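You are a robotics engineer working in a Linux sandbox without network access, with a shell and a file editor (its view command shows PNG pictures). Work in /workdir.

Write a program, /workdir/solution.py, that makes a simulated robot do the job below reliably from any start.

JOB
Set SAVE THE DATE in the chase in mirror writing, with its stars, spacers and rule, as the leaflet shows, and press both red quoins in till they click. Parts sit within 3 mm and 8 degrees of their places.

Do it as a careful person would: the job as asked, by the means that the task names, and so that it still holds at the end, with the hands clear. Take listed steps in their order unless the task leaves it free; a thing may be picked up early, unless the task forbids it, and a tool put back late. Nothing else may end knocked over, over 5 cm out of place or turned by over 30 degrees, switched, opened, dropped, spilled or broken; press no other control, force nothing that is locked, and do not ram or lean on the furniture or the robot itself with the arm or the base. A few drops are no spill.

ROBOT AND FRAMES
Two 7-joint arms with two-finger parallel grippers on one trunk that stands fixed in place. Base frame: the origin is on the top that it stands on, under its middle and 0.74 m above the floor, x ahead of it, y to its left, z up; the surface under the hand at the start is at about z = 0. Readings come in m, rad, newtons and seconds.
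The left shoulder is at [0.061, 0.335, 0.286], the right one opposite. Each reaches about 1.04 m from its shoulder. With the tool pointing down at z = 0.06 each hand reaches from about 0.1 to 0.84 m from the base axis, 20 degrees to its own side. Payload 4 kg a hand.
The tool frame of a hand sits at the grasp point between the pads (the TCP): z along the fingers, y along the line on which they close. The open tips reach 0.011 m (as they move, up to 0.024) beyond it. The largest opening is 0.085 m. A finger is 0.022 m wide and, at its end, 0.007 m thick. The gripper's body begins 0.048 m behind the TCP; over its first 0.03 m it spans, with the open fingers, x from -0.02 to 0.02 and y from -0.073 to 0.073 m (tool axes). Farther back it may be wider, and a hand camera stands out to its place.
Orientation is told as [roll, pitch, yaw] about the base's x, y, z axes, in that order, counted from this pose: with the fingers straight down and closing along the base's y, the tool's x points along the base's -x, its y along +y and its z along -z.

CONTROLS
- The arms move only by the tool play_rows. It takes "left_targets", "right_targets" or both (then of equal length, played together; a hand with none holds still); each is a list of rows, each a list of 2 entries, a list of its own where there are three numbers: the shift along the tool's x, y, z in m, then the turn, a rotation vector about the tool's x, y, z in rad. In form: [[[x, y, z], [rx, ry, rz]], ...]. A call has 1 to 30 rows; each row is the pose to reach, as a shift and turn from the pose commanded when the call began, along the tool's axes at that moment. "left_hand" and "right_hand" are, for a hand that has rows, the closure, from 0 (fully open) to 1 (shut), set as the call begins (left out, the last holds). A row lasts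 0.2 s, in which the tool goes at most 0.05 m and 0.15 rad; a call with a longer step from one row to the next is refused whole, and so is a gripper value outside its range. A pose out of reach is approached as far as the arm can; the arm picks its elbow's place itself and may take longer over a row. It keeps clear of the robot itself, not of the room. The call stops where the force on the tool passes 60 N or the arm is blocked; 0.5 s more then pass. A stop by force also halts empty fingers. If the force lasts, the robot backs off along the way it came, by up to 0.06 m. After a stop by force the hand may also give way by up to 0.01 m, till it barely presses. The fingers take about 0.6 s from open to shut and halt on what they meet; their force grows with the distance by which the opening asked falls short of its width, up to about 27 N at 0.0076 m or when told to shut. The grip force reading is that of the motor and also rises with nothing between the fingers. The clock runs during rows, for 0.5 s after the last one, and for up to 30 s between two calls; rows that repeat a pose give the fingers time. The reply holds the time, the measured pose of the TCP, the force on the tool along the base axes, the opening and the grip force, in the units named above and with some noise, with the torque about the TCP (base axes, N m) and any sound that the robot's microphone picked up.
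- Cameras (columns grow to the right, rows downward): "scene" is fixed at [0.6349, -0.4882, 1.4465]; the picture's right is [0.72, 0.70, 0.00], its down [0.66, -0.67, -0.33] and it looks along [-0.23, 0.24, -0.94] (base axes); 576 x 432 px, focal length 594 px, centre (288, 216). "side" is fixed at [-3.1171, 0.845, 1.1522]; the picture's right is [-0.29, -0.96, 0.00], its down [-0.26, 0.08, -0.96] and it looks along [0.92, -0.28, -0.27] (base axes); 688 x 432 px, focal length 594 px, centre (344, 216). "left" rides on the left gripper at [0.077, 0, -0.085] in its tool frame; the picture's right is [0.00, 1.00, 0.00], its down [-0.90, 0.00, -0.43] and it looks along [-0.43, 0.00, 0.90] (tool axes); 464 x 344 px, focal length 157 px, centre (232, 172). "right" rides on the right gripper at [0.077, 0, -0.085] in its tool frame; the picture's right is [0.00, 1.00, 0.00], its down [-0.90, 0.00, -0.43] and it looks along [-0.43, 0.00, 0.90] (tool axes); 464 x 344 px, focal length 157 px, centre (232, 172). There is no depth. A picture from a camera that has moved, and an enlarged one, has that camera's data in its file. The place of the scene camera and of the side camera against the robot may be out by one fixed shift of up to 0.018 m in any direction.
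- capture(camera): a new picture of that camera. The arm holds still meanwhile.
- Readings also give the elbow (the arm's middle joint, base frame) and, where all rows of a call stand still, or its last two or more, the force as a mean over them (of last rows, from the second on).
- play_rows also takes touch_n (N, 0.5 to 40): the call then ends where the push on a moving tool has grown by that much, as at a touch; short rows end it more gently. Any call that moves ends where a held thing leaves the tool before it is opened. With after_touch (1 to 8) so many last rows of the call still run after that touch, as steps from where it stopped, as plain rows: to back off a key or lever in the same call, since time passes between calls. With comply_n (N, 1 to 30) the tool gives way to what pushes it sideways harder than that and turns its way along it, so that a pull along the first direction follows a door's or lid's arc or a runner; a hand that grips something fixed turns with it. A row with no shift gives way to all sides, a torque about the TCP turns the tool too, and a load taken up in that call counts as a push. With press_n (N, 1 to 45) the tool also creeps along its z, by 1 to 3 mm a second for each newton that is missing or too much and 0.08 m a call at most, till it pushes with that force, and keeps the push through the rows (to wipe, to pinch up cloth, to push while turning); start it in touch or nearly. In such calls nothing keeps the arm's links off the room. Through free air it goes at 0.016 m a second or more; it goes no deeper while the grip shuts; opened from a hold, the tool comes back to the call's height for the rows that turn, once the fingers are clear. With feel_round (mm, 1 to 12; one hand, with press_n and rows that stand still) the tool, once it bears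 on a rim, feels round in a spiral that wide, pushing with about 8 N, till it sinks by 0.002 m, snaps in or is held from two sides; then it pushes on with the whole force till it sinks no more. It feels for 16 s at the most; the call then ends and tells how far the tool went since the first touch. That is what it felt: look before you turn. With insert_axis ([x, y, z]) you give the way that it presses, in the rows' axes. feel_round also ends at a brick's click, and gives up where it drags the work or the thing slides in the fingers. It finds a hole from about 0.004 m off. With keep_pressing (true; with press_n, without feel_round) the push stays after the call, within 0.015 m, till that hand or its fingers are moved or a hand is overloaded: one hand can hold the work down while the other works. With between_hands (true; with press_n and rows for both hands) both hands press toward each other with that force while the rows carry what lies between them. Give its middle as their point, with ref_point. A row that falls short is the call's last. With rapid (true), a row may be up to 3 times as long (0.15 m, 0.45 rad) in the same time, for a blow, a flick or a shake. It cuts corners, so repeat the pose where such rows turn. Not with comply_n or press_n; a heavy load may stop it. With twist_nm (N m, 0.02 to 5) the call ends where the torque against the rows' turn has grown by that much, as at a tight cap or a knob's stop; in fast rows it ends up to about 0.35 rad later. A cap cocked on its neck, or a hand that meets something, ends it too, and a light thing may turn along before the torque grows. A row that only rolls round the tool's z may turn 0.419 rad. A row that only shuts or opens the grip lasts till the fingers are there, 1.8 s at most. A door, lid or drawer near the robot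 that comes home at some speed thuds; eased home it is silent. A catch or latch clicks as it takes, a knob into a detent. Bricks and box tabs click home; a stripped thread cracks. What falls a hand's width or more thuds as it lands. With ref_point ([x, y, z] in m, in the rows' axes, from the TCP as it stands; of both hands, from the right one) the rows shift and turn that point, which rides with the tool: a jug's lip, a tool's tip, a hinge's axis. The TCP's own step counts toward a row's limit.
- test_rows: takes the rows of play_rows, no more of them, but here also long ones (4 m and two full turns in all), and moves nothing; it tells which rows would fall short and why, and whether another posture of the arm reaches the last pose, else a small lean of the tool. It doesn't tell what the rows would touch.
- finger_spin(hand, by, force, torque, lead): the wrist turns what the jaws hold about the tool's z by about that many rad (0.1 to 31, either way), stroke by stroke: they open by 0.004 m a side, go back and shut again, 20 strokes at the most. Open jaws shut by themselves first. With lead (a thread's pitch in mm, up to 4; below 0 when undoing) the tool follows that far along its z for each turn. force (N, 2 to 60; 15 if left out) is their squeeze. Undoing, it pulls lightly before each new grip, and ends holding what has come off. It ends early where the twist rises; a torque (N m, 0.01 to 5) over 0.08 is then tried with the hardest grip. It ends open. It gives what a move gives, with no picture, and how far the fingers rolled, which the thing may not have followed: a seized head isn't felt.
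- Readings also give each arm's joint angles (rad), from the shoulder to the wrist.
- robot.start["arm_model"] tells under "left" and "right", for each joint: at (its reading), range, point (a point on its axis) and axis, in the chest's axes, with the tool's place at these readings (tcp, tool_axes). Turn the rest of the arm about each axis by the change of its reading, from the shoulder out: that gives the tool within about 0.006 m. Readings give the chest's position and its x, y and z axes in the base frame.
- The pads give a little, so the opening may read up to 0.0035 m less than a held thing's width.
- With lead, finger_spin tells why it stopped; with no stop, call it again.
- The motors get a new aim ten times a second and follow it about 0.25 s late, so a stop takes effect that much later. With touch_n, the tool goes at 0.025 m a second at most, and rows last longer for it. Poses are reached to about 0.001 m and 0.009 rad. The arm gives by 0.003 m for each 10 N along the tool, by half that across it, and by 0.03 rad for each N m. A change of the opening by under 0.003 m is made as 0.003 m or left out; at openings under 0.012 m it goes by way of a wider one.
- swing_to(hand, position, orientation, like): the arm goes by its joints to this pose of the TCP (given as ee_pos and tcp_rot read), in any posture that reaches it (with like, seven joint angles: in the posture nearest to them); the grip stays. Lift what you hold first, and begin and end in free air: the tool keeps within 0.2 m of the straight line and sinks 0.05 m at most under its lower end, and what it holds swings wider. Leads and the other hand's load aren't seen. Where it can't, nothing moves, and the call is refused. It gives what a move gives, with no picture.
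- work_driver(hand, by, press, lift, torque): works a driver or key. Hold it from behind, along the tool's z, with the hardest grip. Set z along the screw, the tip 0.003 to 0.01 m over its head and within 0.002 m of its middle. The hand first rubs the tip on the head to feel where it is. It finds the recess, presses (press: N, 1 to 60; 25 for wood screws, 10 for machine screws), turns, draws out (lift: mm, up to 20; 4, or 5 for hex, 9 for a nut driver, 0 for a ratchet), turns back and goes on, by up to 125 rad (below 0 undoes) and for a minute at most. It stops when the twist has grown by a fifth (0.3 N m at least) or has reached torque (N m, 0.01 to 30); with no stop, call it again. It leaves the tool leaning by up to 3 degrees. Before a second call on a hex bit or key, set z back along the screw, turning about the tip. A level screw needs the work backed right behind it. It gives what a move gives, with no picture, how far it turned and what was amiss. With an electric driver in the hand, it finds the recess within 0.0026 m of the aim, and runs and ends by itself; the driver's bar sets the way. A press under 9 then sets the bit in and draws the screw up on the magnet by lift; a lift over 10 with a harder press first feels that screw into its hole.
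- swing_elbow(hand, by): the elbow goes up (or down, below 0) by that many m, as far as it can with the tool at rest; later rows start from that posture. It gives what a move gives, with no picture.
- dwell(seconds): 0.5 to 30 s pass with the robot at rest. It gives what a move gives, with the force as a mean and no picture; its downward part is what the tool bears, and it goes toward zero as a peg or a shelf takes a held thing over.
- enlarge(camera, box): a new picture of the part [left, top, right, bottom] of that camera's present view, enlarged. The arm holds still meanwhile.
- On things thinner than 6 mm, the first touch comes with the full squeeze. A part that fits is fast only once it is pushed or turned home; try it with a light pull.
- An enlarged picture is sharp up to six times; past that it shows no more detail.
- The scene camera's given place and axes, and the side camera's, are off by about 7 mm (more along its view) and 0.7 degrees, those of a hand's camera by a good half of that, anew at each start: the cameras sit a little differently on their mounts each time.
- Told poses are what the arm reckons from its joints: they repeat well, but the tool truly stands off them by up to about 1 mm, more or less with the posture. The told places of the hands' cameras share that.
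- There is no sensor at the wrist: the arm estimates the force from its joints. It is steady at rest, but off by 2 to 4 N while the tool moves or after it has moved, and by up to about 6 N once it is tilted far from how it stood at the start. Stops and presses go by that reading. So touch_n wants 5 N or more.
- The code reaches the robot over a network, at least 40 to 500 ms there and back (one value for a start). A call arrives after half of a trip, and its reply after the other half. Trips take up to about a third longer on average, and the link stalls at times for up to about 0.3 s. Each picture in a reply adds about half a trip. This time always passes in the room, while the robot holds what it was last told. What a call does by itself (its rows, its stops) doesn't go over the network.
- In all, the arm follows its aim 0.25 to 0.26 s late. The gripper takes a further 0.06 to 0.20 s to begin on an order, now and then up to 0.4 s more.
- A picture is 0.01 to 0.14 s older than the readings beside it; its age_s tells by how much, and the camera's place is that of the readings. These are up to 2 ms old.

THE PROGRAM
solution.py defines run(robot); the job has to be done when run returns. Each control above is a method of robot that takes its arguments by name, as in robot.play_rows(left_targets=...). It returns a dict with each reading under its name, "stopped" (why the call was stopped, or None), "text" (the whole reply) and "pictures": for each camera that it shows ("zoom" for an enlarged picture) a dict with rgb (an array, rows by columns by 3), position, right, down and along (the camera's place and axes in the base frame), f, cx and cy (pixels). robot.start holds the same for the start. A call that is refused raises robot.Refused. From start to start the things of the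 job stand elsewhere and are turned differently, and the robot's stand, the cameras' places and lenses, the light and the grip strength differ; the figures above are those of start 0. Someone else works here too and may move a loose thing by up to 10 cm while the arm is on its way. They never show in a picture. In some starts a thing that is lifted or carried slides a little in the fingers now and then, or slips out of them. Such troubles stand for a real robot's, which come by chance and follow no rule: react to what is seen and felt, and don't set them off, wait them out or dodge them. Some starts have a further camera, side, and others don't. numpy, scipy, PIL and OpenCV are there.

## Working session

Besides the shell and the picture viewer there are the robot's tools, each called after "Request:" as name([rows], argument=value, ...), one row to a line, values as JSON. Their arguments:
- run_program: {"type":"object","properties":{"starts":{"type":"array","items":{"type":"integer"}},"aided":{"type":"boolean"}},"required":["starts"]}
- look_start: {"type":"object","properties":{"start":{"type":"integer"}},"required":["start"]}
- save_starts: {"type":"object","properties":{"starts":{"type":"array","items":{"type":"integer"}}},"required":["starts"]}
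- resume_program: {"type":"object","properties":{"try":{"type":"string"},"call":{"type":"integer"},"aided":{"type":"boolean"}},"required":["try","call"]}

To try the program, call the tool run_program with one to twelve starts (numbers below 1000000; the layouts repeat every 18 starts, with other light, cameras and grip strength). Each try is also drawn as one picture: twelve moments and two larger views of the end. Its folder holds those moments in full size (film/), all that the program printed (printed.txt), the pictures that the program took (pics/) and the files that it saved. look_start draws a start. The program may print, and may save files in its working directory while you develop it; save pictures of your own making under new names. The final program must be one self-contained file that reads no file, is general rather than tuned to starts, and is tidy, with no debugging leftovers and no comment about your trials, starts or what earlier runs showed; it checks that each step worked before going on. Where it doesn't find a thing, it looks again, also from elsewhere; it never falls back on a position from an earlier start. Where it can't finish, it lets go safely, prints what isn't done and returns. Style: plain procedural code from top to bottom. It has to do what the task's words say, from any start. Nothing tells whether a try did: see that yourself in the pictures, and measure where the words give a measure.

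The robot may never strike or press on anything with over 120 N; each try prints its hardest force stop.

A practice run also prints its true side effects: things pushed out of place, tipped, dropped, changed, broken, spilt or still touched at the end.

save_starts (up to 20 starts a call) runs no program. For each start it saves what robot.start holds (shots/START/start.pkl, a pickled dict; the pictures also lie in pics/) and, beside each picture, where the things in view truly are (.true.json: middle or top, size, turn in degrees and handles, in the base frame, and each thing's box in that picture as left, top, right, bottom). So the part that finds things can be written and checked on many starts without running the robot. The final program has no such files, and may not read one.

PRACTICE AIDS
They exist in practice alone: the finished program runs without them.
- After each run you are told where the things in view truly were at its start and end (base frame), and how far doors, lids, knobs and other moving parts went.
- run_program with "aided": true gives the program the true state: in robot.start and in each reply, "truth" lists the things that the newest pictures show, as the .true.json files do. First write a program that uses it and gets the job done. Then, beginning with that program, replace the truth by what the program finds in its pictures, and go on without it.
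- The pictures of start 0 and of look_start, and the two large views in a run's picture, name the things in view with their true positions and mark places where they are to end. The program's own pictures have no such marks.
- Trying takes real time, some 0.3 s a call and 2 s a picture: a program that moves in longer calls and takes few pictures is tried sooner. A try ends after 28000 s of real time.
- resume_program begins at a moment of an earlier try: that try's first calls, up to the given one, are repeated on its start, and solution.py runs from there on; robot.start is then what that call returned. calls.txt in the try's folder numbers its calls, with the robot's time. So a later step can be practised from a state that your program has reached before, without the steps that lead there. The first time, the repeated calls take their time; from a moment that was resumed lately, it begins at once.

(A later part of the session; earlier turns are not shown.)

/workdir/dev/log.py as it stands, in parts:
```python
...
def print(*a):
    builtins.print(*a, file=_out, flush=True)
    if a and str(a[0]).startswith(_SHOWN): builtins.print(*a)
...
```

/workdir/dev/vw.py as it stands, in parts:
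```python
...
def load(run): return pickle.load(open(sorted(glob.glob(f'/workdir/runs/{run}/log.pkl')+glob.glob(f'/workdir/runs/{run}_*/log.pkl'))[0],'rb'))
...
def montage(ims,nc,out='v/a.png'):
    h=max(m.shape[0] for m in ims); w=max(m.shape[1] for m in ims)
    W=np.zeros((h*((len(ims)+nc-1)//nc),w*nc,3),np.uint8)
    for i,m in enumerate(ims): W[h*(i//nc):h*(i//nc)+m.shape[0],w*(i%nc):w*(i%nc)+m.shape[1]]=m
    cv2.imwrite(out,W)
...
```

Request:
run_program(starts=[82,83,84,85,86,87,88,89])

```text
start 82: the program ran to its end; ended at 745 s after 428 calls; force stops 0; side effects: none; picture: runs/029_start82/film.png
truly, at the start (base frame, m): type chase middle [0.332, -0.022, 0.009], turned -89.0 degrees; letter s block middle [0.304, -0.324, 0.017], turned -65.0 degrees; letter a block middle [0.318, 0.332, 0.017], turned -106.0 degrees; letter v block middle [0.416, 0.226, 0.017], turned -116.0 degrees; letter e block middle [0.439, 0.279, 0.017], turned -113.0 degrees; spacer block middle [0.219, -0.3, 0.015], turned -55.0 degrees; letter t block middle [0.329, -0.376, 0.017], turned -70.0 degrees; letter h block middle [0.354, -0.428, 0.017], turned -64.0 degrees; letter e block middle [0.388, -0.347, 0.017], turned -65.0 degrees; spacer block middle [0.356, 0.253, 0.015], turned -115.0 degrees; star block middle [0.402, 0.359, 0.017], turned -109.0 degrees; letter d block middle [0.338, -0.243, 0.017], turned -73.0 degrees; letter a block middle [0.379, 0.306, 0.017], turned -119.0 degrees; letter t block middle [0.295, -0.457, 0.017], turned -58.0 degrees; letter e block middle [0.272, 0.226, 0.017], turned -120.0 degrees; star block middle [0.279, -0.271, 0.017], turned -56.0 degrees
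truly, at the end (base frame, m): type chase middle [0.332, -0.022, 0.009], turned -89.0 degrees; letter s block middle [0.376, -0.103, 0.02], turned -89.0 degrees; letter a block middle [0.375, -0.084, 0.02], turned -89.0 degrees; letter v block middle [0.375, -0.061, 0.02], turned -89.0 degrees; letter e block middle [0.375, -0.039, 0.02], turned -89.0 degrees; spacer block middle [0.29, 0.042, 0.018], turned -89.0 degrees; letter t block middle [0.374, -0.003, 0.02], turned -89.0 degrees; letter h block middle [0.374, 0.019, 0.02], turned -89.0 degrees; letter e block middle [0.373, 0.041, 0.02], turned -89.0 degrees; spacer block middle [0.375, -0.022, 0.018], turned -89.0 degrees; star block middle [0.291, -0.085, 0.02], turned -89.0 degrees; letter d block middle [0.291, -0.063, 0.02], turned -89.0 degrees; letter a block middle [0.29, -0.041, 0.02], turned -89.0 degrees; letter t block middle [0.291, -0.019, 0.02], turned -89.0 degrees; letter e block middle [0.29, 0.001, 0.02], turned -89.0 degrees; star block middle [0.29, 0.022, 0.02], turned 91.0 degrees

start 83: the program ran to its end; ended at 668 s after 362 calls; force stops 0; side effects: none; picture: runs/029_start83/film.png
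truly, at the start (base frame, m): type chase middle [0.377, -0.039, 0.009], turned -78.0 degrees; letter s block middle [0.326, -0.297, 0.017], turned -75.0 degrees; letter a block middle [0.33, 0.3, 0.017], turned -92.0 degrees; letter v block middle [0.451, 0.222, 0.017], turned -101.0 degrees; letter e block middle [0.46, 0.279, 0.017], turned -98.0 degrees; spacer block middle [0.248, -0.258, 0.015], turned -66.0 degrees; letter t block middle [0.341, -0.353, 0.017], turned -81.0 degrees; letter h block middle [0.356, -0.409, 0.017], turned -74.0 degrees; letter e block middle [0.405, -0.336, 0.017], turned -76.0 degrees; spacer block middle [0.386, 0.232, 0.015], turned -100.0 degrees; star block middle [0.404, 0.347, 0.017], turned -94.0 degrees; letter d block middle [0.375, -0.224, 0.017], turned -84.0 degrees; letter a block middle [0.395, 0.289, 0.017], turned -105.0 degrees; letter t block middle [0.293, -0.426, 0.017], turned -69.0 degrees; letter e block middle [0.312, 0.185, 0.017], turned -105.0 degrees; star block middle [0.311, -0.241, 0.017], turned -67.0 degrees
truly, at the end (base frame, m): type chase middle [0.377, -0.039, 0.009], turned -78.0 degrees; letter s block middle [0.435, -0.11, 0.02], turned -78.0 degrees; letter a block middle [0.431, -0.092, 0.02], turned -78.0 degrees; letter v block middle [0.426, -0.069, 0.02], turned -78.0 degrees; letter e block middle [0.33, -0.025, 0.02], turned -78.0 degrees; spacer block middle [0.322, 0.014, 0.018], turned -78.0 degrees; letter t block middle [0.414, -0.013, 0.02], turned -78.0 degrees; letter h block middle [0.409, 0.009, 0.02], turned -78.0 degrees; letter e block middle [0.404, 0.03, 0.02], turned -78.0 degrees; spacer block middle [0.353, -0.128, 0.018], turned -78.0 degrees; star block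 middle [0.349, -0.109, 0.02], turned -78.0 degrees; letter d block middle [0.344, -0.088, 0.02], turned -78.0 degrees; letter a block middle [0.34, -0.066, 0.02], turned -78.0 degrees; letter t block middle [0.335, -0.045, 0.02], turned -78.0 degrees; letter e block middle [0.422, -0.048, 0.02], turned -78.0 degrees; star block middle [0.326, -0.004, 0.02], turned -78.0 degrees

start 84: the program ran to its end; ended at 730 s after 365 calls; force stops 0; side effects: none; picture: runs/029_start84/film.png
truly, at the start (base frame, m): type chase middle [0.328, 0.023, 0.009], turned -97.0 degrees; letter s block middle [0.275, -0.23, 0.017], turned -78.0 degrees; letter a block middle [0.216, 0.342, 0.017], turned -72.0 degrees; letter v block middle [0.356, 0.31, 0.017], turned -82.0 degrees; letter e block middle [0.345, 0.367, 0.017], turned -78.0 degrees; spacer block middle [0.198, -0.187, 0.015], turned -69.0 degrees; letter t block middle [0.287, -0.287, 0.017], turned -84.0 degrees; letter h block middle [0.3, -0.343, 0.017], turned -77.0 degrees; letter e block middle [0.352, -0.273, 0.017], turned -79.0 degrees; spacer block middle [0.291, 0.298, 0.015], turned -80.0 degrees; star block middle [0.269, 0.412, 0.017], turned -74.0 degrees; letter d block middle [0.327, -0.159, 0.017], turned -86.0 degrees; letter a block middle [0.28, 0.355, 0.017], turned -85.0 degrees; letter t block middle [0.235, -0.357, 0.017], turned -71.0 degrees; letter e block middle [0.238, 0.228, 0.017], turned -85.0 degrees; star block middle [0.263, -0.173, 0.017], turned -69.0 degrees
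truly, at the end (base frame, m): type chase middle [0.328, 0.023, 0.009], turned -97.0 degrees; letter s block middle [0.36, -0.063, 0.02], turned -97.0 degrees; letter a block middle [0.363, -0.044, 0.02], turned -97.0 degrees; letter v block middle [0.365, -0.021, 0.02], turned -97.0 degrees; letter e block middle [0.367, 0.0, 0.02], turned -97.0 degrees; spacer block middle [0.37, 0.018, 0.018], turned -97.0 degrees; letter t block middle [0.372, 0.036, 0.02], turned -97.0 degrees; letter h block middle [0.374, 0.058, 0.02], turned -96.0 degrees; letter e block middle [0.377, 0.08, 0.02], turned -96.0 degrees; spacer block middle [0.277, -0.053, 0.018], turned 83.0 degrees; star block middle [0.291, 0.072, 0.02], turned -96.0 degrees; letter d block middle [0.282, -0.012, 0.02], turned -97.0 degrees; letter a block middle [0.284, 0.009, 0.02], turned -97.0 degrees; letter t block middle [0.287, 0.031, 0.02], turned -97.0 degrees; letter e block middle [0.289, 0.051, 0.02], turned -97.0 degrees; star block middle [0.279, -0.034, 0.02], turned -97.0 degrees

start 85: the program ran to its end; ended at 662 s after 405 calls; force stops 0; side effects: none; picture: runs/029_start85/film.png
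truly, at the start (base frame, m): type chase middle [0.319, -0.039, 0.009], turned -106.0 degrees; letter s block middle [0.336, -0.308, 0.017], turned -98.0 degrees; letter a block middle [0.235, 0.315, 0.017], turned -92.0 degrees; letter v block middle [0.356, 0.235, 0.017], turned -102.0 degrees; letter e block middle [0.365, 0.292, 0.017], turned -99.0 degrees; spacer block middle [0.279, -0.242, 0.015], turned -89.0 degrees; letter t block middle [0.327, -0.366, 0.017], turned -104.0 degrees; letter h block middle [0.319, -0.423, 0.017], turned -98.0 degrees; letter e block middle [0.393, -0.375, 0.017], turned -99.0 degrees; spacer block middle [0.291, 0.246, 0.015], turned -101.0 degrees; star block middle [0.31, 0.361, 0.017], turned -95.0 degrees; letter d block middle [0.409, -0.26, 0.017], turned -107.0 degrees; letter a block middle [0.3, 0.304, 0.017], turned -105.0 degrees; letter t block middle [0.254, -0.414, 0.017], turned -92.0 degrees; letter e block middle [0.216, 0.2, 0.017], turned -106.0 degrees; star block middle [0.344, -0.251, 0.017], turned -90.0 degrees
truly, at the end (base frame, m): type chase middle [0.319, -0.039, 0.009], turned -106.0 degrees; letter s block middle [0.337, -0.129, 0.02], turned -106.0 degrees; letter a block middle [0.273, -0.045, 0.02], turned -106.0 degrees; letter v block middle [0.349, -0.088, 0.02], turned -106.0 degrees; letter e block middle [0.354, -0.067, 0.02], turned -106.0 degrees; spacer block middle [0.256, -0.106, 0.018], turned -106.0 degrees; letter t block middle [0.364, -0.033, 0.02], turned -106.0 degrees; letter h block middle [0.37, -0.011, 0.02], turned -106.0 degrees; letter e block middle [0.376, 0.01, 0.02], turned -106.0 degrees; spacer block middle [0.359, -0.05, 0.018], turned 74.0 degrees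; star block middle [0.291, 0.016, 0.02], turned -106.0 degrees; letter d block middle [0.268, -0.066, 0.02], turned -106.0 degrees; letter a block middle [0.343, -0.11, 0.02], turned -106.0 degrees; letter t block middle [0.279, -0.024, 0.02], turned -106.0 degrees; letter e block middle [0.285, -0.005, 0.02], turned -106.0 degrees; star block middle [0.262, -0.087, 0.02], turned -106.0 degrees

start 86: the program ran to its end; ended at 645 s after 372 calls; force stops 0; side effects: none; picture: runs/029_start86/film.png
truly, at the start (base frame, m): type chase middle [0.242, 0.181, 0.009], turned -5.0 degrees; letter s block middle [0.32, -0.111, 0.017], turned -104.0 degrees; letter a block middle [0.285, 0.487, 0.017], turned -94.0 degrees; letter v block middle [0.404, 0.404, 0.017], turned -104.0 degrees; letter e block middle [0.415, 0.461, 0.017], turned -100.0 degrees; spacer block middle [0.269, -0.039, 0.015], turned -95.0 degrees; letter t block middle [0.306, -0.167, 0.017], turned -110.0 degrees; letter h block middle [0.293, -0.223, 0.017], turned -103.0 degrees; letter e block middle [0.37, -0.183, 0.017], turned -105.0 degrees; spacer block middle [0.339, 0.417, 0.015], turned -102.0 degrees; star block middle [0.361, 0.531, 0.017], turned -96.0 degrees; letter d block middle [0.398, -0.07, 0.017], turned -112.0 degrees; letter a block middle [0.35, 0.474, 0.017], turned -107.0 degrees; letter t block middle [0.229, -0.208, 0.017], turned -97.0 degrees; letter e block middle [0.263, 0.373, 0.017], turned -107.0 degrees; star block middle [0.334, -0.054, 0.017], turned -95.0 degrees
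truly, at the end (base frame, m): type chase middle [0.242, 0.181, 0.009], turned -5.0 degrees; letter s block middle [0.327, 0.216, 0.02], turned -5.0 degrees; letter a block middle [0.308, 0.218, 0.02], turned -5.0 degrees; letter v block middle [0.285, 0.219, 0.02], turned -5.0 degrees; letter e block middle [0.184, 0.229, 0.02], turned -5.0 degrees; spacer block middle [0.246, 0.223, 0.018], turned 175.0 degrees; letter t block middle [0.227, 0.225, 0.02], turned -5.0 degrees; letter h block middle [0.205, 0.227, 0.02], turned -5.0 degrees; letter e block middle [0.264, 0.222, 0.02], turned -5.0 degrees; spacer block middle [0.319, 0.132, 0.018], turned 175.0 degrees; star block middle [0.193, 0.143, 0.02], turned -5.0 degrees; letter d block middle [0.278, 0.136, 0.02], turned -5.0 degrees; letter a block middle [0.256, 0.137, 0.02], turned -5.0 degrees; letter t block middle [0.235, 0.139, 0.02], turned -5.0 degrees; letter e block middle [0.215, 0.142, 0.02], turned -5.0 degrees; star block middle [0.3, 0.134, 0.02], turned -5.0 degrees

start 87: the program ran to its end; ended at 602 s after 349 calls; force stops 0; side effects: none; picture: runs/029_start87/film.png
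truly, at the start (base frame, m): type chase middle [0.216, 0.05, 0.009], turned -20.0 degrees; letter s block middle [0.36, -0.214, 0.017], turned -91.0 degrees; letter a block middle [0.26, 0.383, 0.017], turned -64.0 degrees; letter v block middle [0.403, 0.37, 0.017], turned -74.0 degrees; letter e block middle [0.385, 0.425, 0.017], turned -70.0 degrees; spacer block middle [0.296, -0.155, 0.015], turned -82.0 degrees; letter t block middle [0.359, -0.272, 0.017], turned -97.0 degrees; letter h block middle [0.358, -0.33, 0.017], turned -91.0 degrees; letter e block middle [0.425, -0.274, 0.017], turned -92.0 degrees; spacer block middle [0.341, 0.349, 0.015], turned -73.0 degrees; star block middle [0.304, 0.459, 0.017], turned -67.0 degrees; letter d block middle [0.428, -0.158, 0.017], turned -100.0 degrees; letter a block middle [0.322, 0.404, 0.017], turned -77.0 degrees; letter t block middle [0.292, -0.329, 0.017], turned -85.0 degrees; letter e block middle [0.297, 0.273, 0.017], turned -78.0 degrees; star block middle [0.362, -0.156, 0.017], turned -83.0 degrees
truly, at the end (base frame, m): type chase middle [0.216, 0.05, 0.009], turned -20.0 degrees; letter s block middle [0.307, 0.061, 0.02], turned -20.0 degrees; letter a block middle [0.219, 0.004, 0.02], turned -20.0 degrees; letter v block middle [0.267, 0.076, 0.02], turned -20.0 degrees; letter e block middle [0.247, 0.083, 0.02], turned -20.0 degrees; spacer block middle [0.278, -0.017, 0.018], turned 160.0 degrees; letter t block middle [0.213, 0.096, 0.02], turned -20.0 degrees; letter h block middle [0.192, 0.103, 0.02], turned -20.0 degrees; letter e block middle [0.172, 0.111, 0.02], turned -20.0 degrees; spacer block middle [0.23, 0.089, 0.018], turned -20.0 degrees; star block middle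 [0.16, 0.026, 0.02], turned -20.0 degrees; letter d block middle [0.24, -0.003, 0.02], turned -20.0 degrees; letter a block middle [0.289, 0.068, 0.02], turned -20.0 degrees; letter t block middle [0.199, 0.012, 0.02], turned -20.0 degrees; letter e block middle [0.179, 0.019, 0.02], turned -20.0 degrees; star block middle [0.26, -0.01, 0.02], turned -20.0 degrees

start 88: the program ran to its end; ended at 630 s after 380 calls; force stops 0; side effects: none; picture: runs/029_start88/film.png
truly, at the start (base frame, m): type chase middle [0.294, -0.024, 0.009], turned -1.0 degrees; letter s block middle [0.304, -0.306, 0.017], turned -72.0 degrees; letter a block middle [0.275, 0.308, 0.017], turned -86.0 degrees; letter v block middle [0.404, 0.244, 0.017], turned -95.0 degrees; letter e block middle [0.407, 0.301, 0.017], turned -92.0 degrees; spacer block middle [0.223, -0.271, 0.015], turned -63.0 degrees; letter t block middle [0.322, -0.361, 0.017], turned -78.0 degrees; letter h block middle [0.34, -0.416, 0.017], turned -71.0 degrees; letter e block middle [0.385, -0.34, 0.017], turned -73.0 degrees; spacer block middle [0.338, 0.247, 0.015], turned -94.0 degrees; star block middle [0.344, 0.363, 0.017], turned -88.0 degrees; letter d block middle [0.348, -0.23, 0.017], turned -80.0 degrees; letter a block middle [0.341, 0.305, 0.017], turned -99.0 degrees; letter t block middle [0.277, -0.436, 0.017], turned -65.0 degrees; letter e block middle [0.269, 0.192, 0.017], turned -99.0 degrees; star block middle [0.285, -0.251, 0.017], turned -63.0 degrees
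truly, at the end (base frame, m): type chase middle [0.294, -0.024, 0.009], turned -1.0 degrees; letter s block middle [0.376, 0.017, 0.02], turned -1.0 degrees; letter a block middle [0.312, -0.067, 0.02], turned -1.0 degrees; letter v block middle [0.334, 0.017, 0.02], turned -1.0 degrees; letter e block middle [0.313, 0.017, 0.02], turned -1.0 degrees; spacer block middle [0.229, -0.065, 0.018], turned -1.0 degrees; letter t block middle [0.276, 0.019, 0.02], turned -1.0 degrees; letter h block middle [0.254, 0.019, 0.02], turned -1.0 degrees; letter e block middle [0.232, 0.019, 0.02], turned -1.0 degrees; spacer block middle [0.295, 0.018, 0.018], turned -1.0 degrees; star block middle [0.356, -0.067, 0.02], turned -1.0 degrees; letter d block middle [0.334, -0.067, 0.02], turned -1.0 degrees; letter a block middle [0.357, 0.017, 0.02], turned -1.0 degrees; letter t block middle [0.29, -0.066, 0.02], turned -1.0 degrees; letter e block middle [0.27, -0.066, 0.02], turned -1.0 degrees; star block middle [0.249, -0.066, 0.02], turned -1.0 degrees

start 89: the program ran to its end; ended at 544 s after 343 calls; force stops 0; side effects: none; picture: runs/029_start89/film.png
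truly, at the start (base frame, m): type chase middle [0.361, -0.03, 0.009], turned -101.0 degrees; letter s block middle [0.351, -0.308, 0.017], turned -102.0 degrees; letter a block middle [0.239, 0.301, 0.017], turned -85.0 degrees; letter v block middle [0.368, 0.238, 0.017], turned -95.0 degrees; letter e block middle [0.371, 0.296, 0.017], turned -91.0 degrees; spacer block middle [0.297, -0.238, 0.015], turned -92.0 degrees; letter t block middle [0.339, -0.365, 0.017], turned -107.0 degrees; letter h block middle [0.328, -0.422, 0.017], turned -101.0 degrees; letter e block middle [0.404, -0.378, 0.017], turned -102.0 degrees; spacer block middle [0.302, 0.241, 0.015], turned -93.0 degrees; star block middle [0.307, 0.357, 0.017], turned -88.0 degrees; letter d block middle [0.427, -0.265, 0.017], turned -110.0 degrees; letter a block middle [0.305, 0.299, 0.017], turned -98.0 degrees; letter t block middle [0.263, -0.409, 0.017], turned -95.0 degrees; letter e block middle [0.234, 0.185, 0.017], turned -99.0 degrees; star block middle [0.362, -0.251, 0.017], turned -93.0 degrees
truly, at the end (base frame, m): type chase middle [0.361, -0.03, 0.009], turned -101.0 degrees; letter s block middle [0.386, -0.118, 0.02], turned -101.0 degrees; letter a block middle [0.316, -0.04, 0.02], turned -101.0 degrees; letter v block middle [0.394, -0.077, 0.02], turned -101.0 degrees; letter e block middle [0.398, -0.056, 0.02], turned -101.0 degrees; spacer block middle [0.303, -0.102, 0.018], turned -101.0 degrees; letter t block middle [0.406, -0.02, 0.02], turned -101.0 degrees; letter h block middle [0.41, 0.002, 0.02], turned -103.0 degrees; letter e block middle [0.414, 0.023, 0.02], turned -103.0 degrees; spacer block middle [0.402, -0.038, 0.018], turned -101.0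 degrees; star block middle [0.328, 0.022, 0.02], turned -101.0 degrees; letter d block middle [0.312, -0.062, 0.02], turned -101.0 degrees; letter a block middle [0.39, -0.099, 0.02], turned -101.0 degrees; letter t block middle [0.32, -0.019, 0.02], turned -101.0 degrees; letter e block middle [0.324, 0.001, 0.02], turned -101.0 degrees; star block middle [0.307, -0.083, 0.02], turned -101.0 degrees
```

```bash
cd /workdir && ls runs/028_start80 runs/028_start80/film; ls runs/028_start80/pics | tail -8; head -5 runs/028_start80/calls.txt | cut -c1-300; tail -25 runs/028_start80/calls.txt | cut -c1-200; cat runs/028_*/printed.txt | head
```

```text
runs/028_start80:
calls.txt
film
film.png
pics
printed.txt
solution.py

runs/028_start80/film:
00_0s.png
01_36s.png
02_63s.png
03_100s.png
04_133s.png
05_170s.png
06_214s.png
07_267s.png
08_333s.png
09_468s.png
10_585s.png
11_711s.png
439_zoom.json
439_zoom.png
450_zoom.json
450_zoom.png
452_zoom.json
452_zoom.png
454_zoom.json
454_zoom.png
1 2.2 s play_rows
2 3.5 s swing_elbow
3 15.5 s swing_to
4 15.6 s capture
5 17.9 s play_rows
387 675.0 s enlarge
388 677.7 s play_rows
389 679.0 s play_rows
390 680.4 s play_rows
391 684.0 s play_rows
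392 684.2 s enlarge
393 684.4 s enlarge
394 686.3 s play_rows
395 688.6 s play_rows
396 689.8 s play_rows
397 691.2 s play_rows
398 692.3 s play_rows
399 693.4 s play_rows
400 697.6 s play_rows
401 698.7 s play_rows
402 700.3 s play_rows
403 700.4 s enlarge
404 701.9 s play_rows
405 702.1 s enlarge
406 703.6 s play_rows
407 703.8 s enlarge
408 704.9 s play_rows
409 705.9 s play_rows
410 707.8 s play_rows
411 710.5 s swing_to
```

```bash
cd /workdir && cat > dev/ends2.py <<'E'
"last pictures of clean tries"
import sys,glob,cv2,os,numpy as np
sys.path.insert(0,'/workdir/dev')
from vw import montage
ims=[]
for d in sorted(glob.glob(f'/workdir/runs/{sys.argv[1]}_*')):
    ps=sorted(glob.glob(d+'/pics/*.png'),key=lambda p:int(os.path.basename(p).split('_')[0]))
    n=sum(l.split()[-1] in('enlarge','capture') for l in open(d+'/calls.txt'))
    print(d.split('/')[-1],'saved',len(ps),'taken',n,'printed',repr(open(d+'/printed.txt').read()))
    for p in ps[-2:]:
        m=cv2.resize(cv2.imread(p),(464,344),interpolation=cv2.INTER_AREA)
        cv2.putText(m,d.split('/')[-1]+' '+os.path.basename(p),(3,14),0,0.5,(0,255,0),1); ims.append(m)
montage(ims,4,sys.argv[2])
E
python3 dev/ends2.py 028 v/a.png; python3 dev/ends2.py 029 v/b.png; cat runs/028_start80/pics/454_zoom.json
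```

```text
028_start73 saved 107 taken 103 printed ''
028_start74 saved 97 taken 93 printed ''
028_start75 saved 97 taken 93 printed ''
028_start76 saved 96 taken 92 printed ''
028_start77 saved 103 taken 99 printed ''
028_start78 saved 107 taken 103 printed ''
028_start79 saved 96 taken 92 printed ''
028_start80 saved 107 taken 103 printed ''
029_start82 saved 117 taken 113 printed ''
029_start83 saved 97 taken 93 printed ''
029_start84 saved 103 taken 99 printed ''
029_start85 saved 111 taken 107 printed ''
029_start86 saved 97 taken 93 printed ''
029_start87 saved 97 taken 93 printed ''
029_start88 saved 105 taken 101 printed ''
029_start89 saved 97 taken 93 printed ''
{"position": [0.2859, 0.0123, 0.2349], "right": [-0.9697, -0.2444, -0.0032], "down": [-0.2219, 0.8747, 0.4309], "along": [-0.1026, 0.4185, -0.9024], "f": 265.5, "cx": 205.9, "cy": 290.0, "age_s": 0.037}
```

View /workdir/v/a.png

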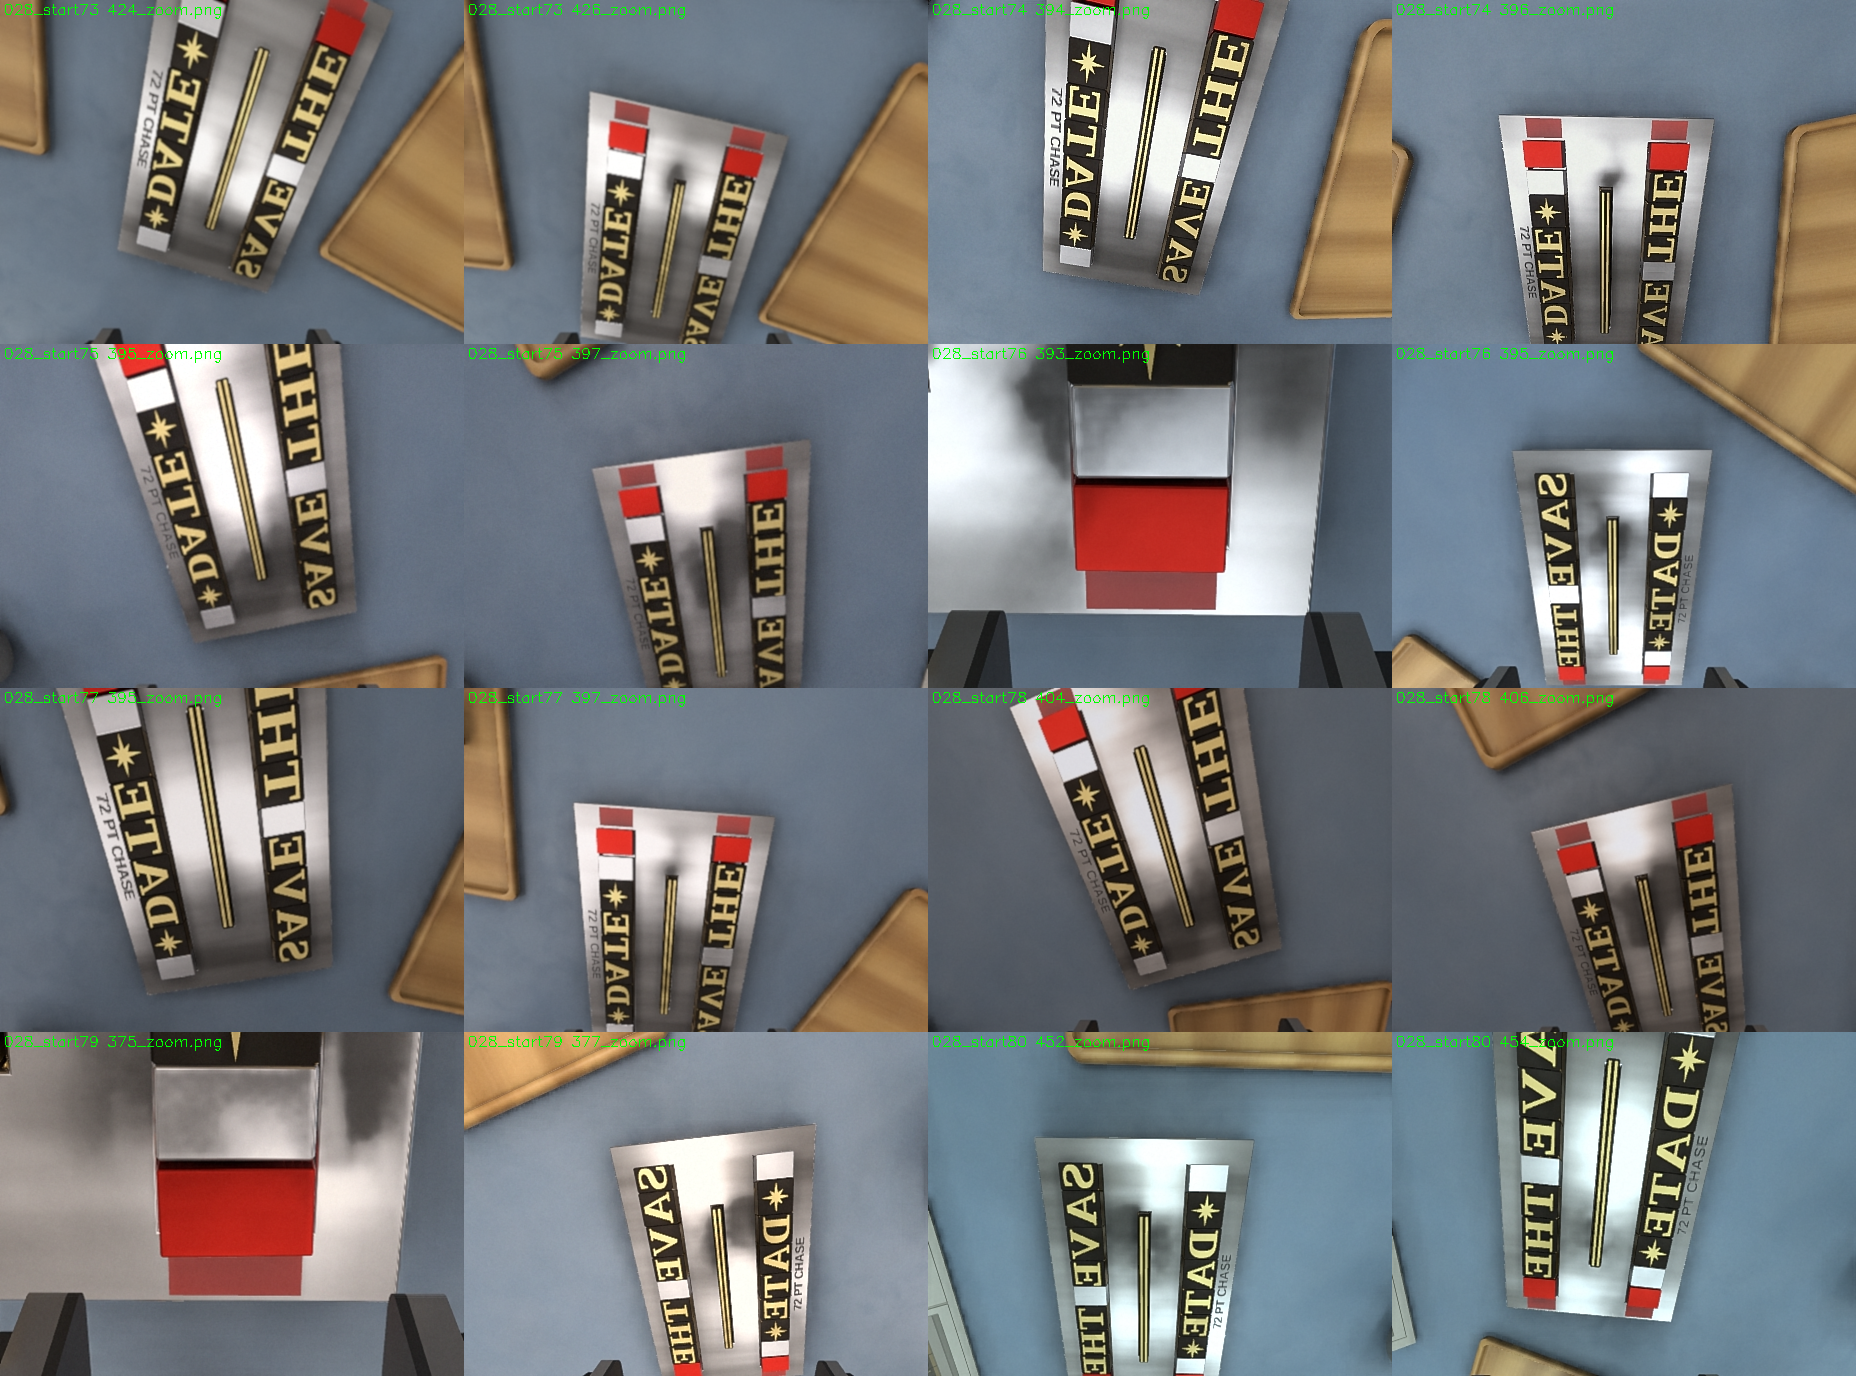

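View /workdir/v/b.png

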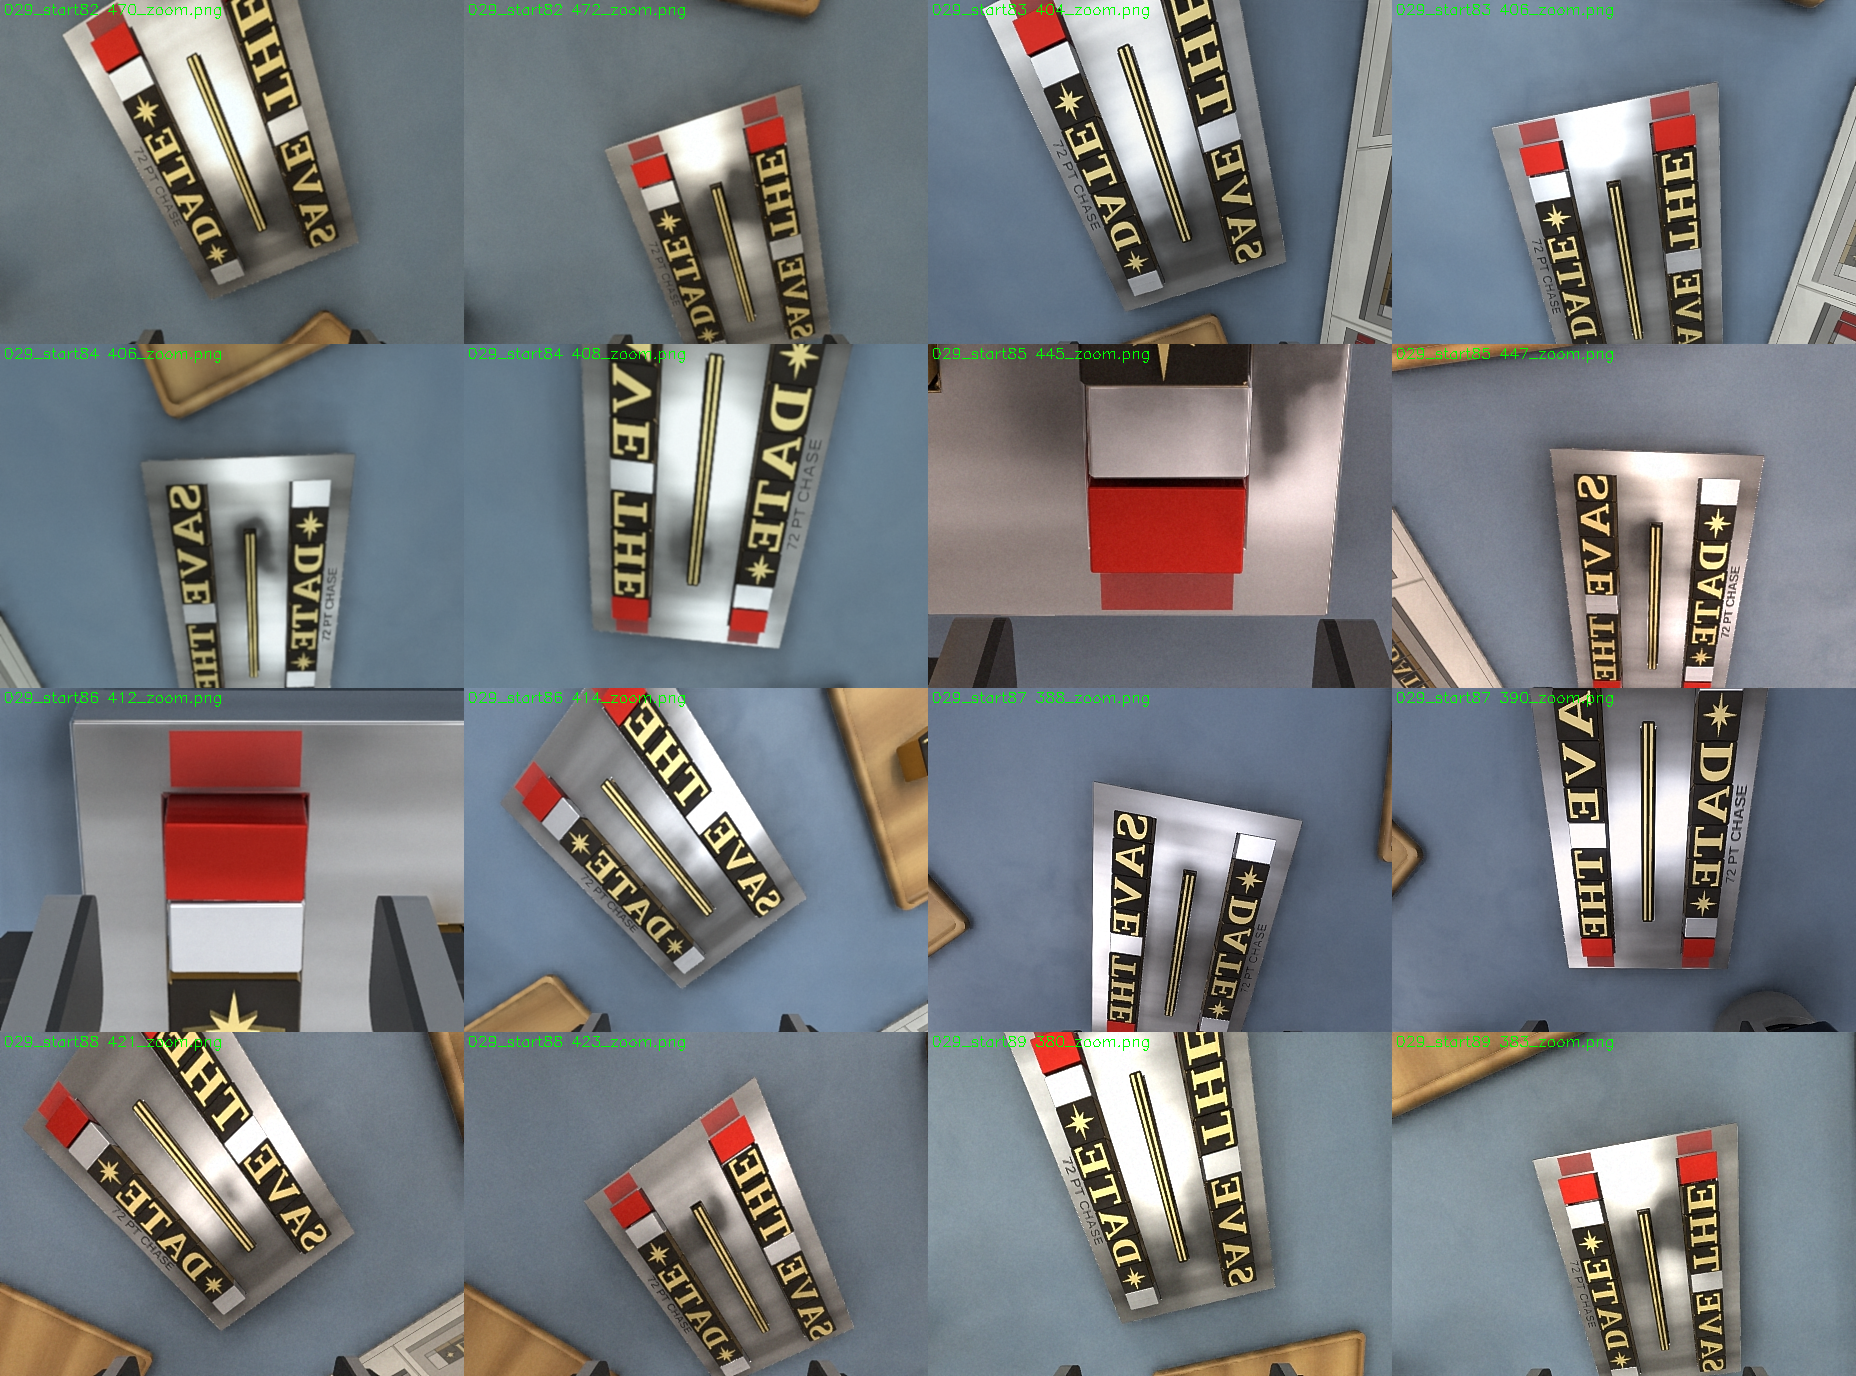

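```bash
cd /workdir && cat > dev/ev.py <<'E'
"the pictures round each inspection in clean tries"
import sys,glob,cv2,os,json,numpy as np
sys.path.insert(0,'/workdir/dev')
from vw import montage
ims=[]
for name in sys.argv[2:]:
    d=glob.glob(f'/workdir/runs/02[89]_start{name}')[0]
    ps=sorted(glob.glob(d+'/pics/*.png'),key=lambda p:int(os.path.basename(p).split('_')[0]))[4:]
    calls=[l.split() for l in open(d+'/calls.txt')]
    idx=[k for k,c in enumerate(calls) if c[-1] in('enlarge','capture')]
    z=[json.load(open(p[:-3]+'json'))['position'][2] for p in ps]
    for k in range(15,len(ps)-3):
        if abs(z[k]-0.295)<0.006 and 'zoom' in ps[k]:
            print(name,k,'t',calls[idx[k]][1],'calls since the picture before',[c[-1][:5]+'@'+c[1] for c in calls[idx[k-1]:idx[k]]],np.round(z[k-2:k+6],3))
            for j in (k-2,k-1,k,k+1,k+3):
                m=cv2.resize(cv2.imread(ps[j]),(348,258),interpolation=cv2.INTER_AREA)
                cv2.putText(m,f'{name} #{j} t{calls[idx[j]][1]}',(3,14),0,0.5,(0,255,0),1); ims.append(m)
    print(name,'captures',[k for k in range(15,len(ps)) if 'zoom' not in ps[k]])
montage(ims,5,sys.argv[1])
E
python3 dev/ev.py v/a.png 73 77 78 80; python3 dev/ev.py v/b.png 82 84 85 88
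```

```text
73 19 t 125.7 calls since the picture before ['enlar@94.5', 'play_@98.7', 'swing@103.8', 'play_@106.6', 'swing@109.8', 'play_@112.2', 'play_@113.2', 'play_@114.9', 'play_@117.2', 'play_@118.6', 'play_@120.0', 'play_@121.3', 'play_@123.1', 'play_@124.1', 'play_@125.6'] [0.166 0.172 0.294 0.205 0.204 0.204 0.205 0.295]
73 24 t 174.3 calls since the picture before ['enlar@136.0', 'play_@147.3', 'play_@148.4', 'play_@150.0', 'play_@152.3', 'play_@153.7', 'play_@155.9', 'play_@157.0', 'play_@159.0', 'play_@160.1', 'play_@161.7', 'play_@166.9', 'play_@168.3', 'play_@169.6', 'play_@171.6', 'play_@172.7', 'play_@174.2'] [0.204 0.205 0.295 0.204 0.205 0.204 0.204 0.168]
73 captures []
77 60 t 335.7 calls since the picture before ['enlar@331.4', 'play_@333.2', 'play_@334.1', 'play_@335.5'] [0.17  0.159 0.295 0.205 0.205 0.204 0.204 0.16 ]
77 captures []
78 36 t 214.3 calls since the picture before ['enlar@209.5', 'play_@211.4', 'play_@212.5', 'play_@214.1'] [0.171 0.165 0.292 0.202 0.204 0.202 0.203 0.165]
78 captures [75, 81]
80 39 t 279.2 calls since the picture before ['enlar@236.5', 'play_@239.9', 'swing@244.2', 'play_@246.4', 'swing@249.8', 'play_@252.9', 'play_@253.9', 'play_@255.5', 'play_@257.7', 'play_@259.2', 'play_@261.4', 'play_@262.5', 'play_@264.1', 'play_@265.2', 'play_@266.8', 'play_@272.1', 'play_@273.3', 'play_@274.5', 'play_@276.6', 'play_@277.6', 'play_@279.0'] [0.166 0.17  0.295 0.204 0.205 0.204 0.204 0.167]
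80 68 t 475.3 calls since the picture before ['enlar@443.0', 'play_@448.0', 'play_@449.1', 'play_@450.8', 'play_@453.0', 'play_@454.3', 'play_@456.5', 'play_@457.5', 'play_@459.9', 'play_@461.1', 'play_@462.8', 'play_@467.9', 'play_@469.4', 'play_@470.6', 'play_@472.6', 'play_@473.6', 'play_@475.1'] [0.168 0.171 0.294 0.205 0.206 0.205 0.205 0.166]
80 captures []
82 72 t 467.3 calls since the picture before ['enlar@455.3', 'play_@458.1', 'play_@459.5', 'play_@460.9', 'play_@463.1', 'play_@464.7', 'play_@465.7', 'play_@467.1'] [0.171 0.165 0.294 0.205 0.205 0.204 0.205 0.295]
82 77 t 484.9 calls since the picture before ['enlar@477.3', 'play_@484.8'] [0.204 0.205 0.295 0.205 0.204 0.205 0.205 0.205]
82 86 t 565.4 calls since the picture before ['enlar@509.2', 'play_@520.0', 'play_@521.0', 'play_@522.6', 'play_@523.7', 'play_@525.3', 'play_@527.5', 'play_@529.0', 'play_@531.2', 'play_@532.2', 'play_@537.0', 'play_@538.9', 'swing@546.0', 'play_@547.6', 'play_@552.7', 'play_@553.5', 'play_@554.7', 'play_@556.0', 'play_@558.2', 'swing@563.3', 'play_@565.3'] [0.205 0.204 0.295 0.205 0.204 0.205 0.204 0.166]
82 captures []
84 84 t 630.1 calls since the picture before ['enlar@624.4', 'play_@626.5', 'play_@627.9', 'play_@629.7'] [0.169 0.167 0.295 0.205 0.204 0.205 0.204 0.166]
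84 captures []
85 20 t 118.3 calls since the picture before ['enlar@105.5', 'play_@108.4', 'play_@109.8', 'play_@111.2', 'play_@114.1', 'play_@115.7', 'play_@116.7', 'play_@118.1'] [0.171 0.167 0.295 0.203 0.204 0.205 0.204 0.205]
85 29 t 189.3 calls since the picture before ['enlar@143.1', 'play_@151.4', 'swing@156.9', 'play_@159.1', 'swing@162.3', 'play_@164.3', 'play_@165.3', 'play_@166.7', 'play_@168.9', 'play_@170.2', 'play_@172.2', 'play_@173.2', 'play_@174.8', 'play_@175.8', 'play_@177.4', 'play_@182.4', 'play_@183.6', 'play_@184.9', 'play_@186.7', 'play_@187.7', 'play_@189.1'] [0.204 0.206 0.294 0.205 0.205 0.204 0.204 0.166]
85 captures []
88 78 t 469.9 calls since the picture before ['enlar@465.9', 'play_@467.5', 'play_@468.5', 'play_@469.8'] [0.171 0.167 0.294 0.204 0.206 0.205 0.204 0.151]
88 captures [69]
```

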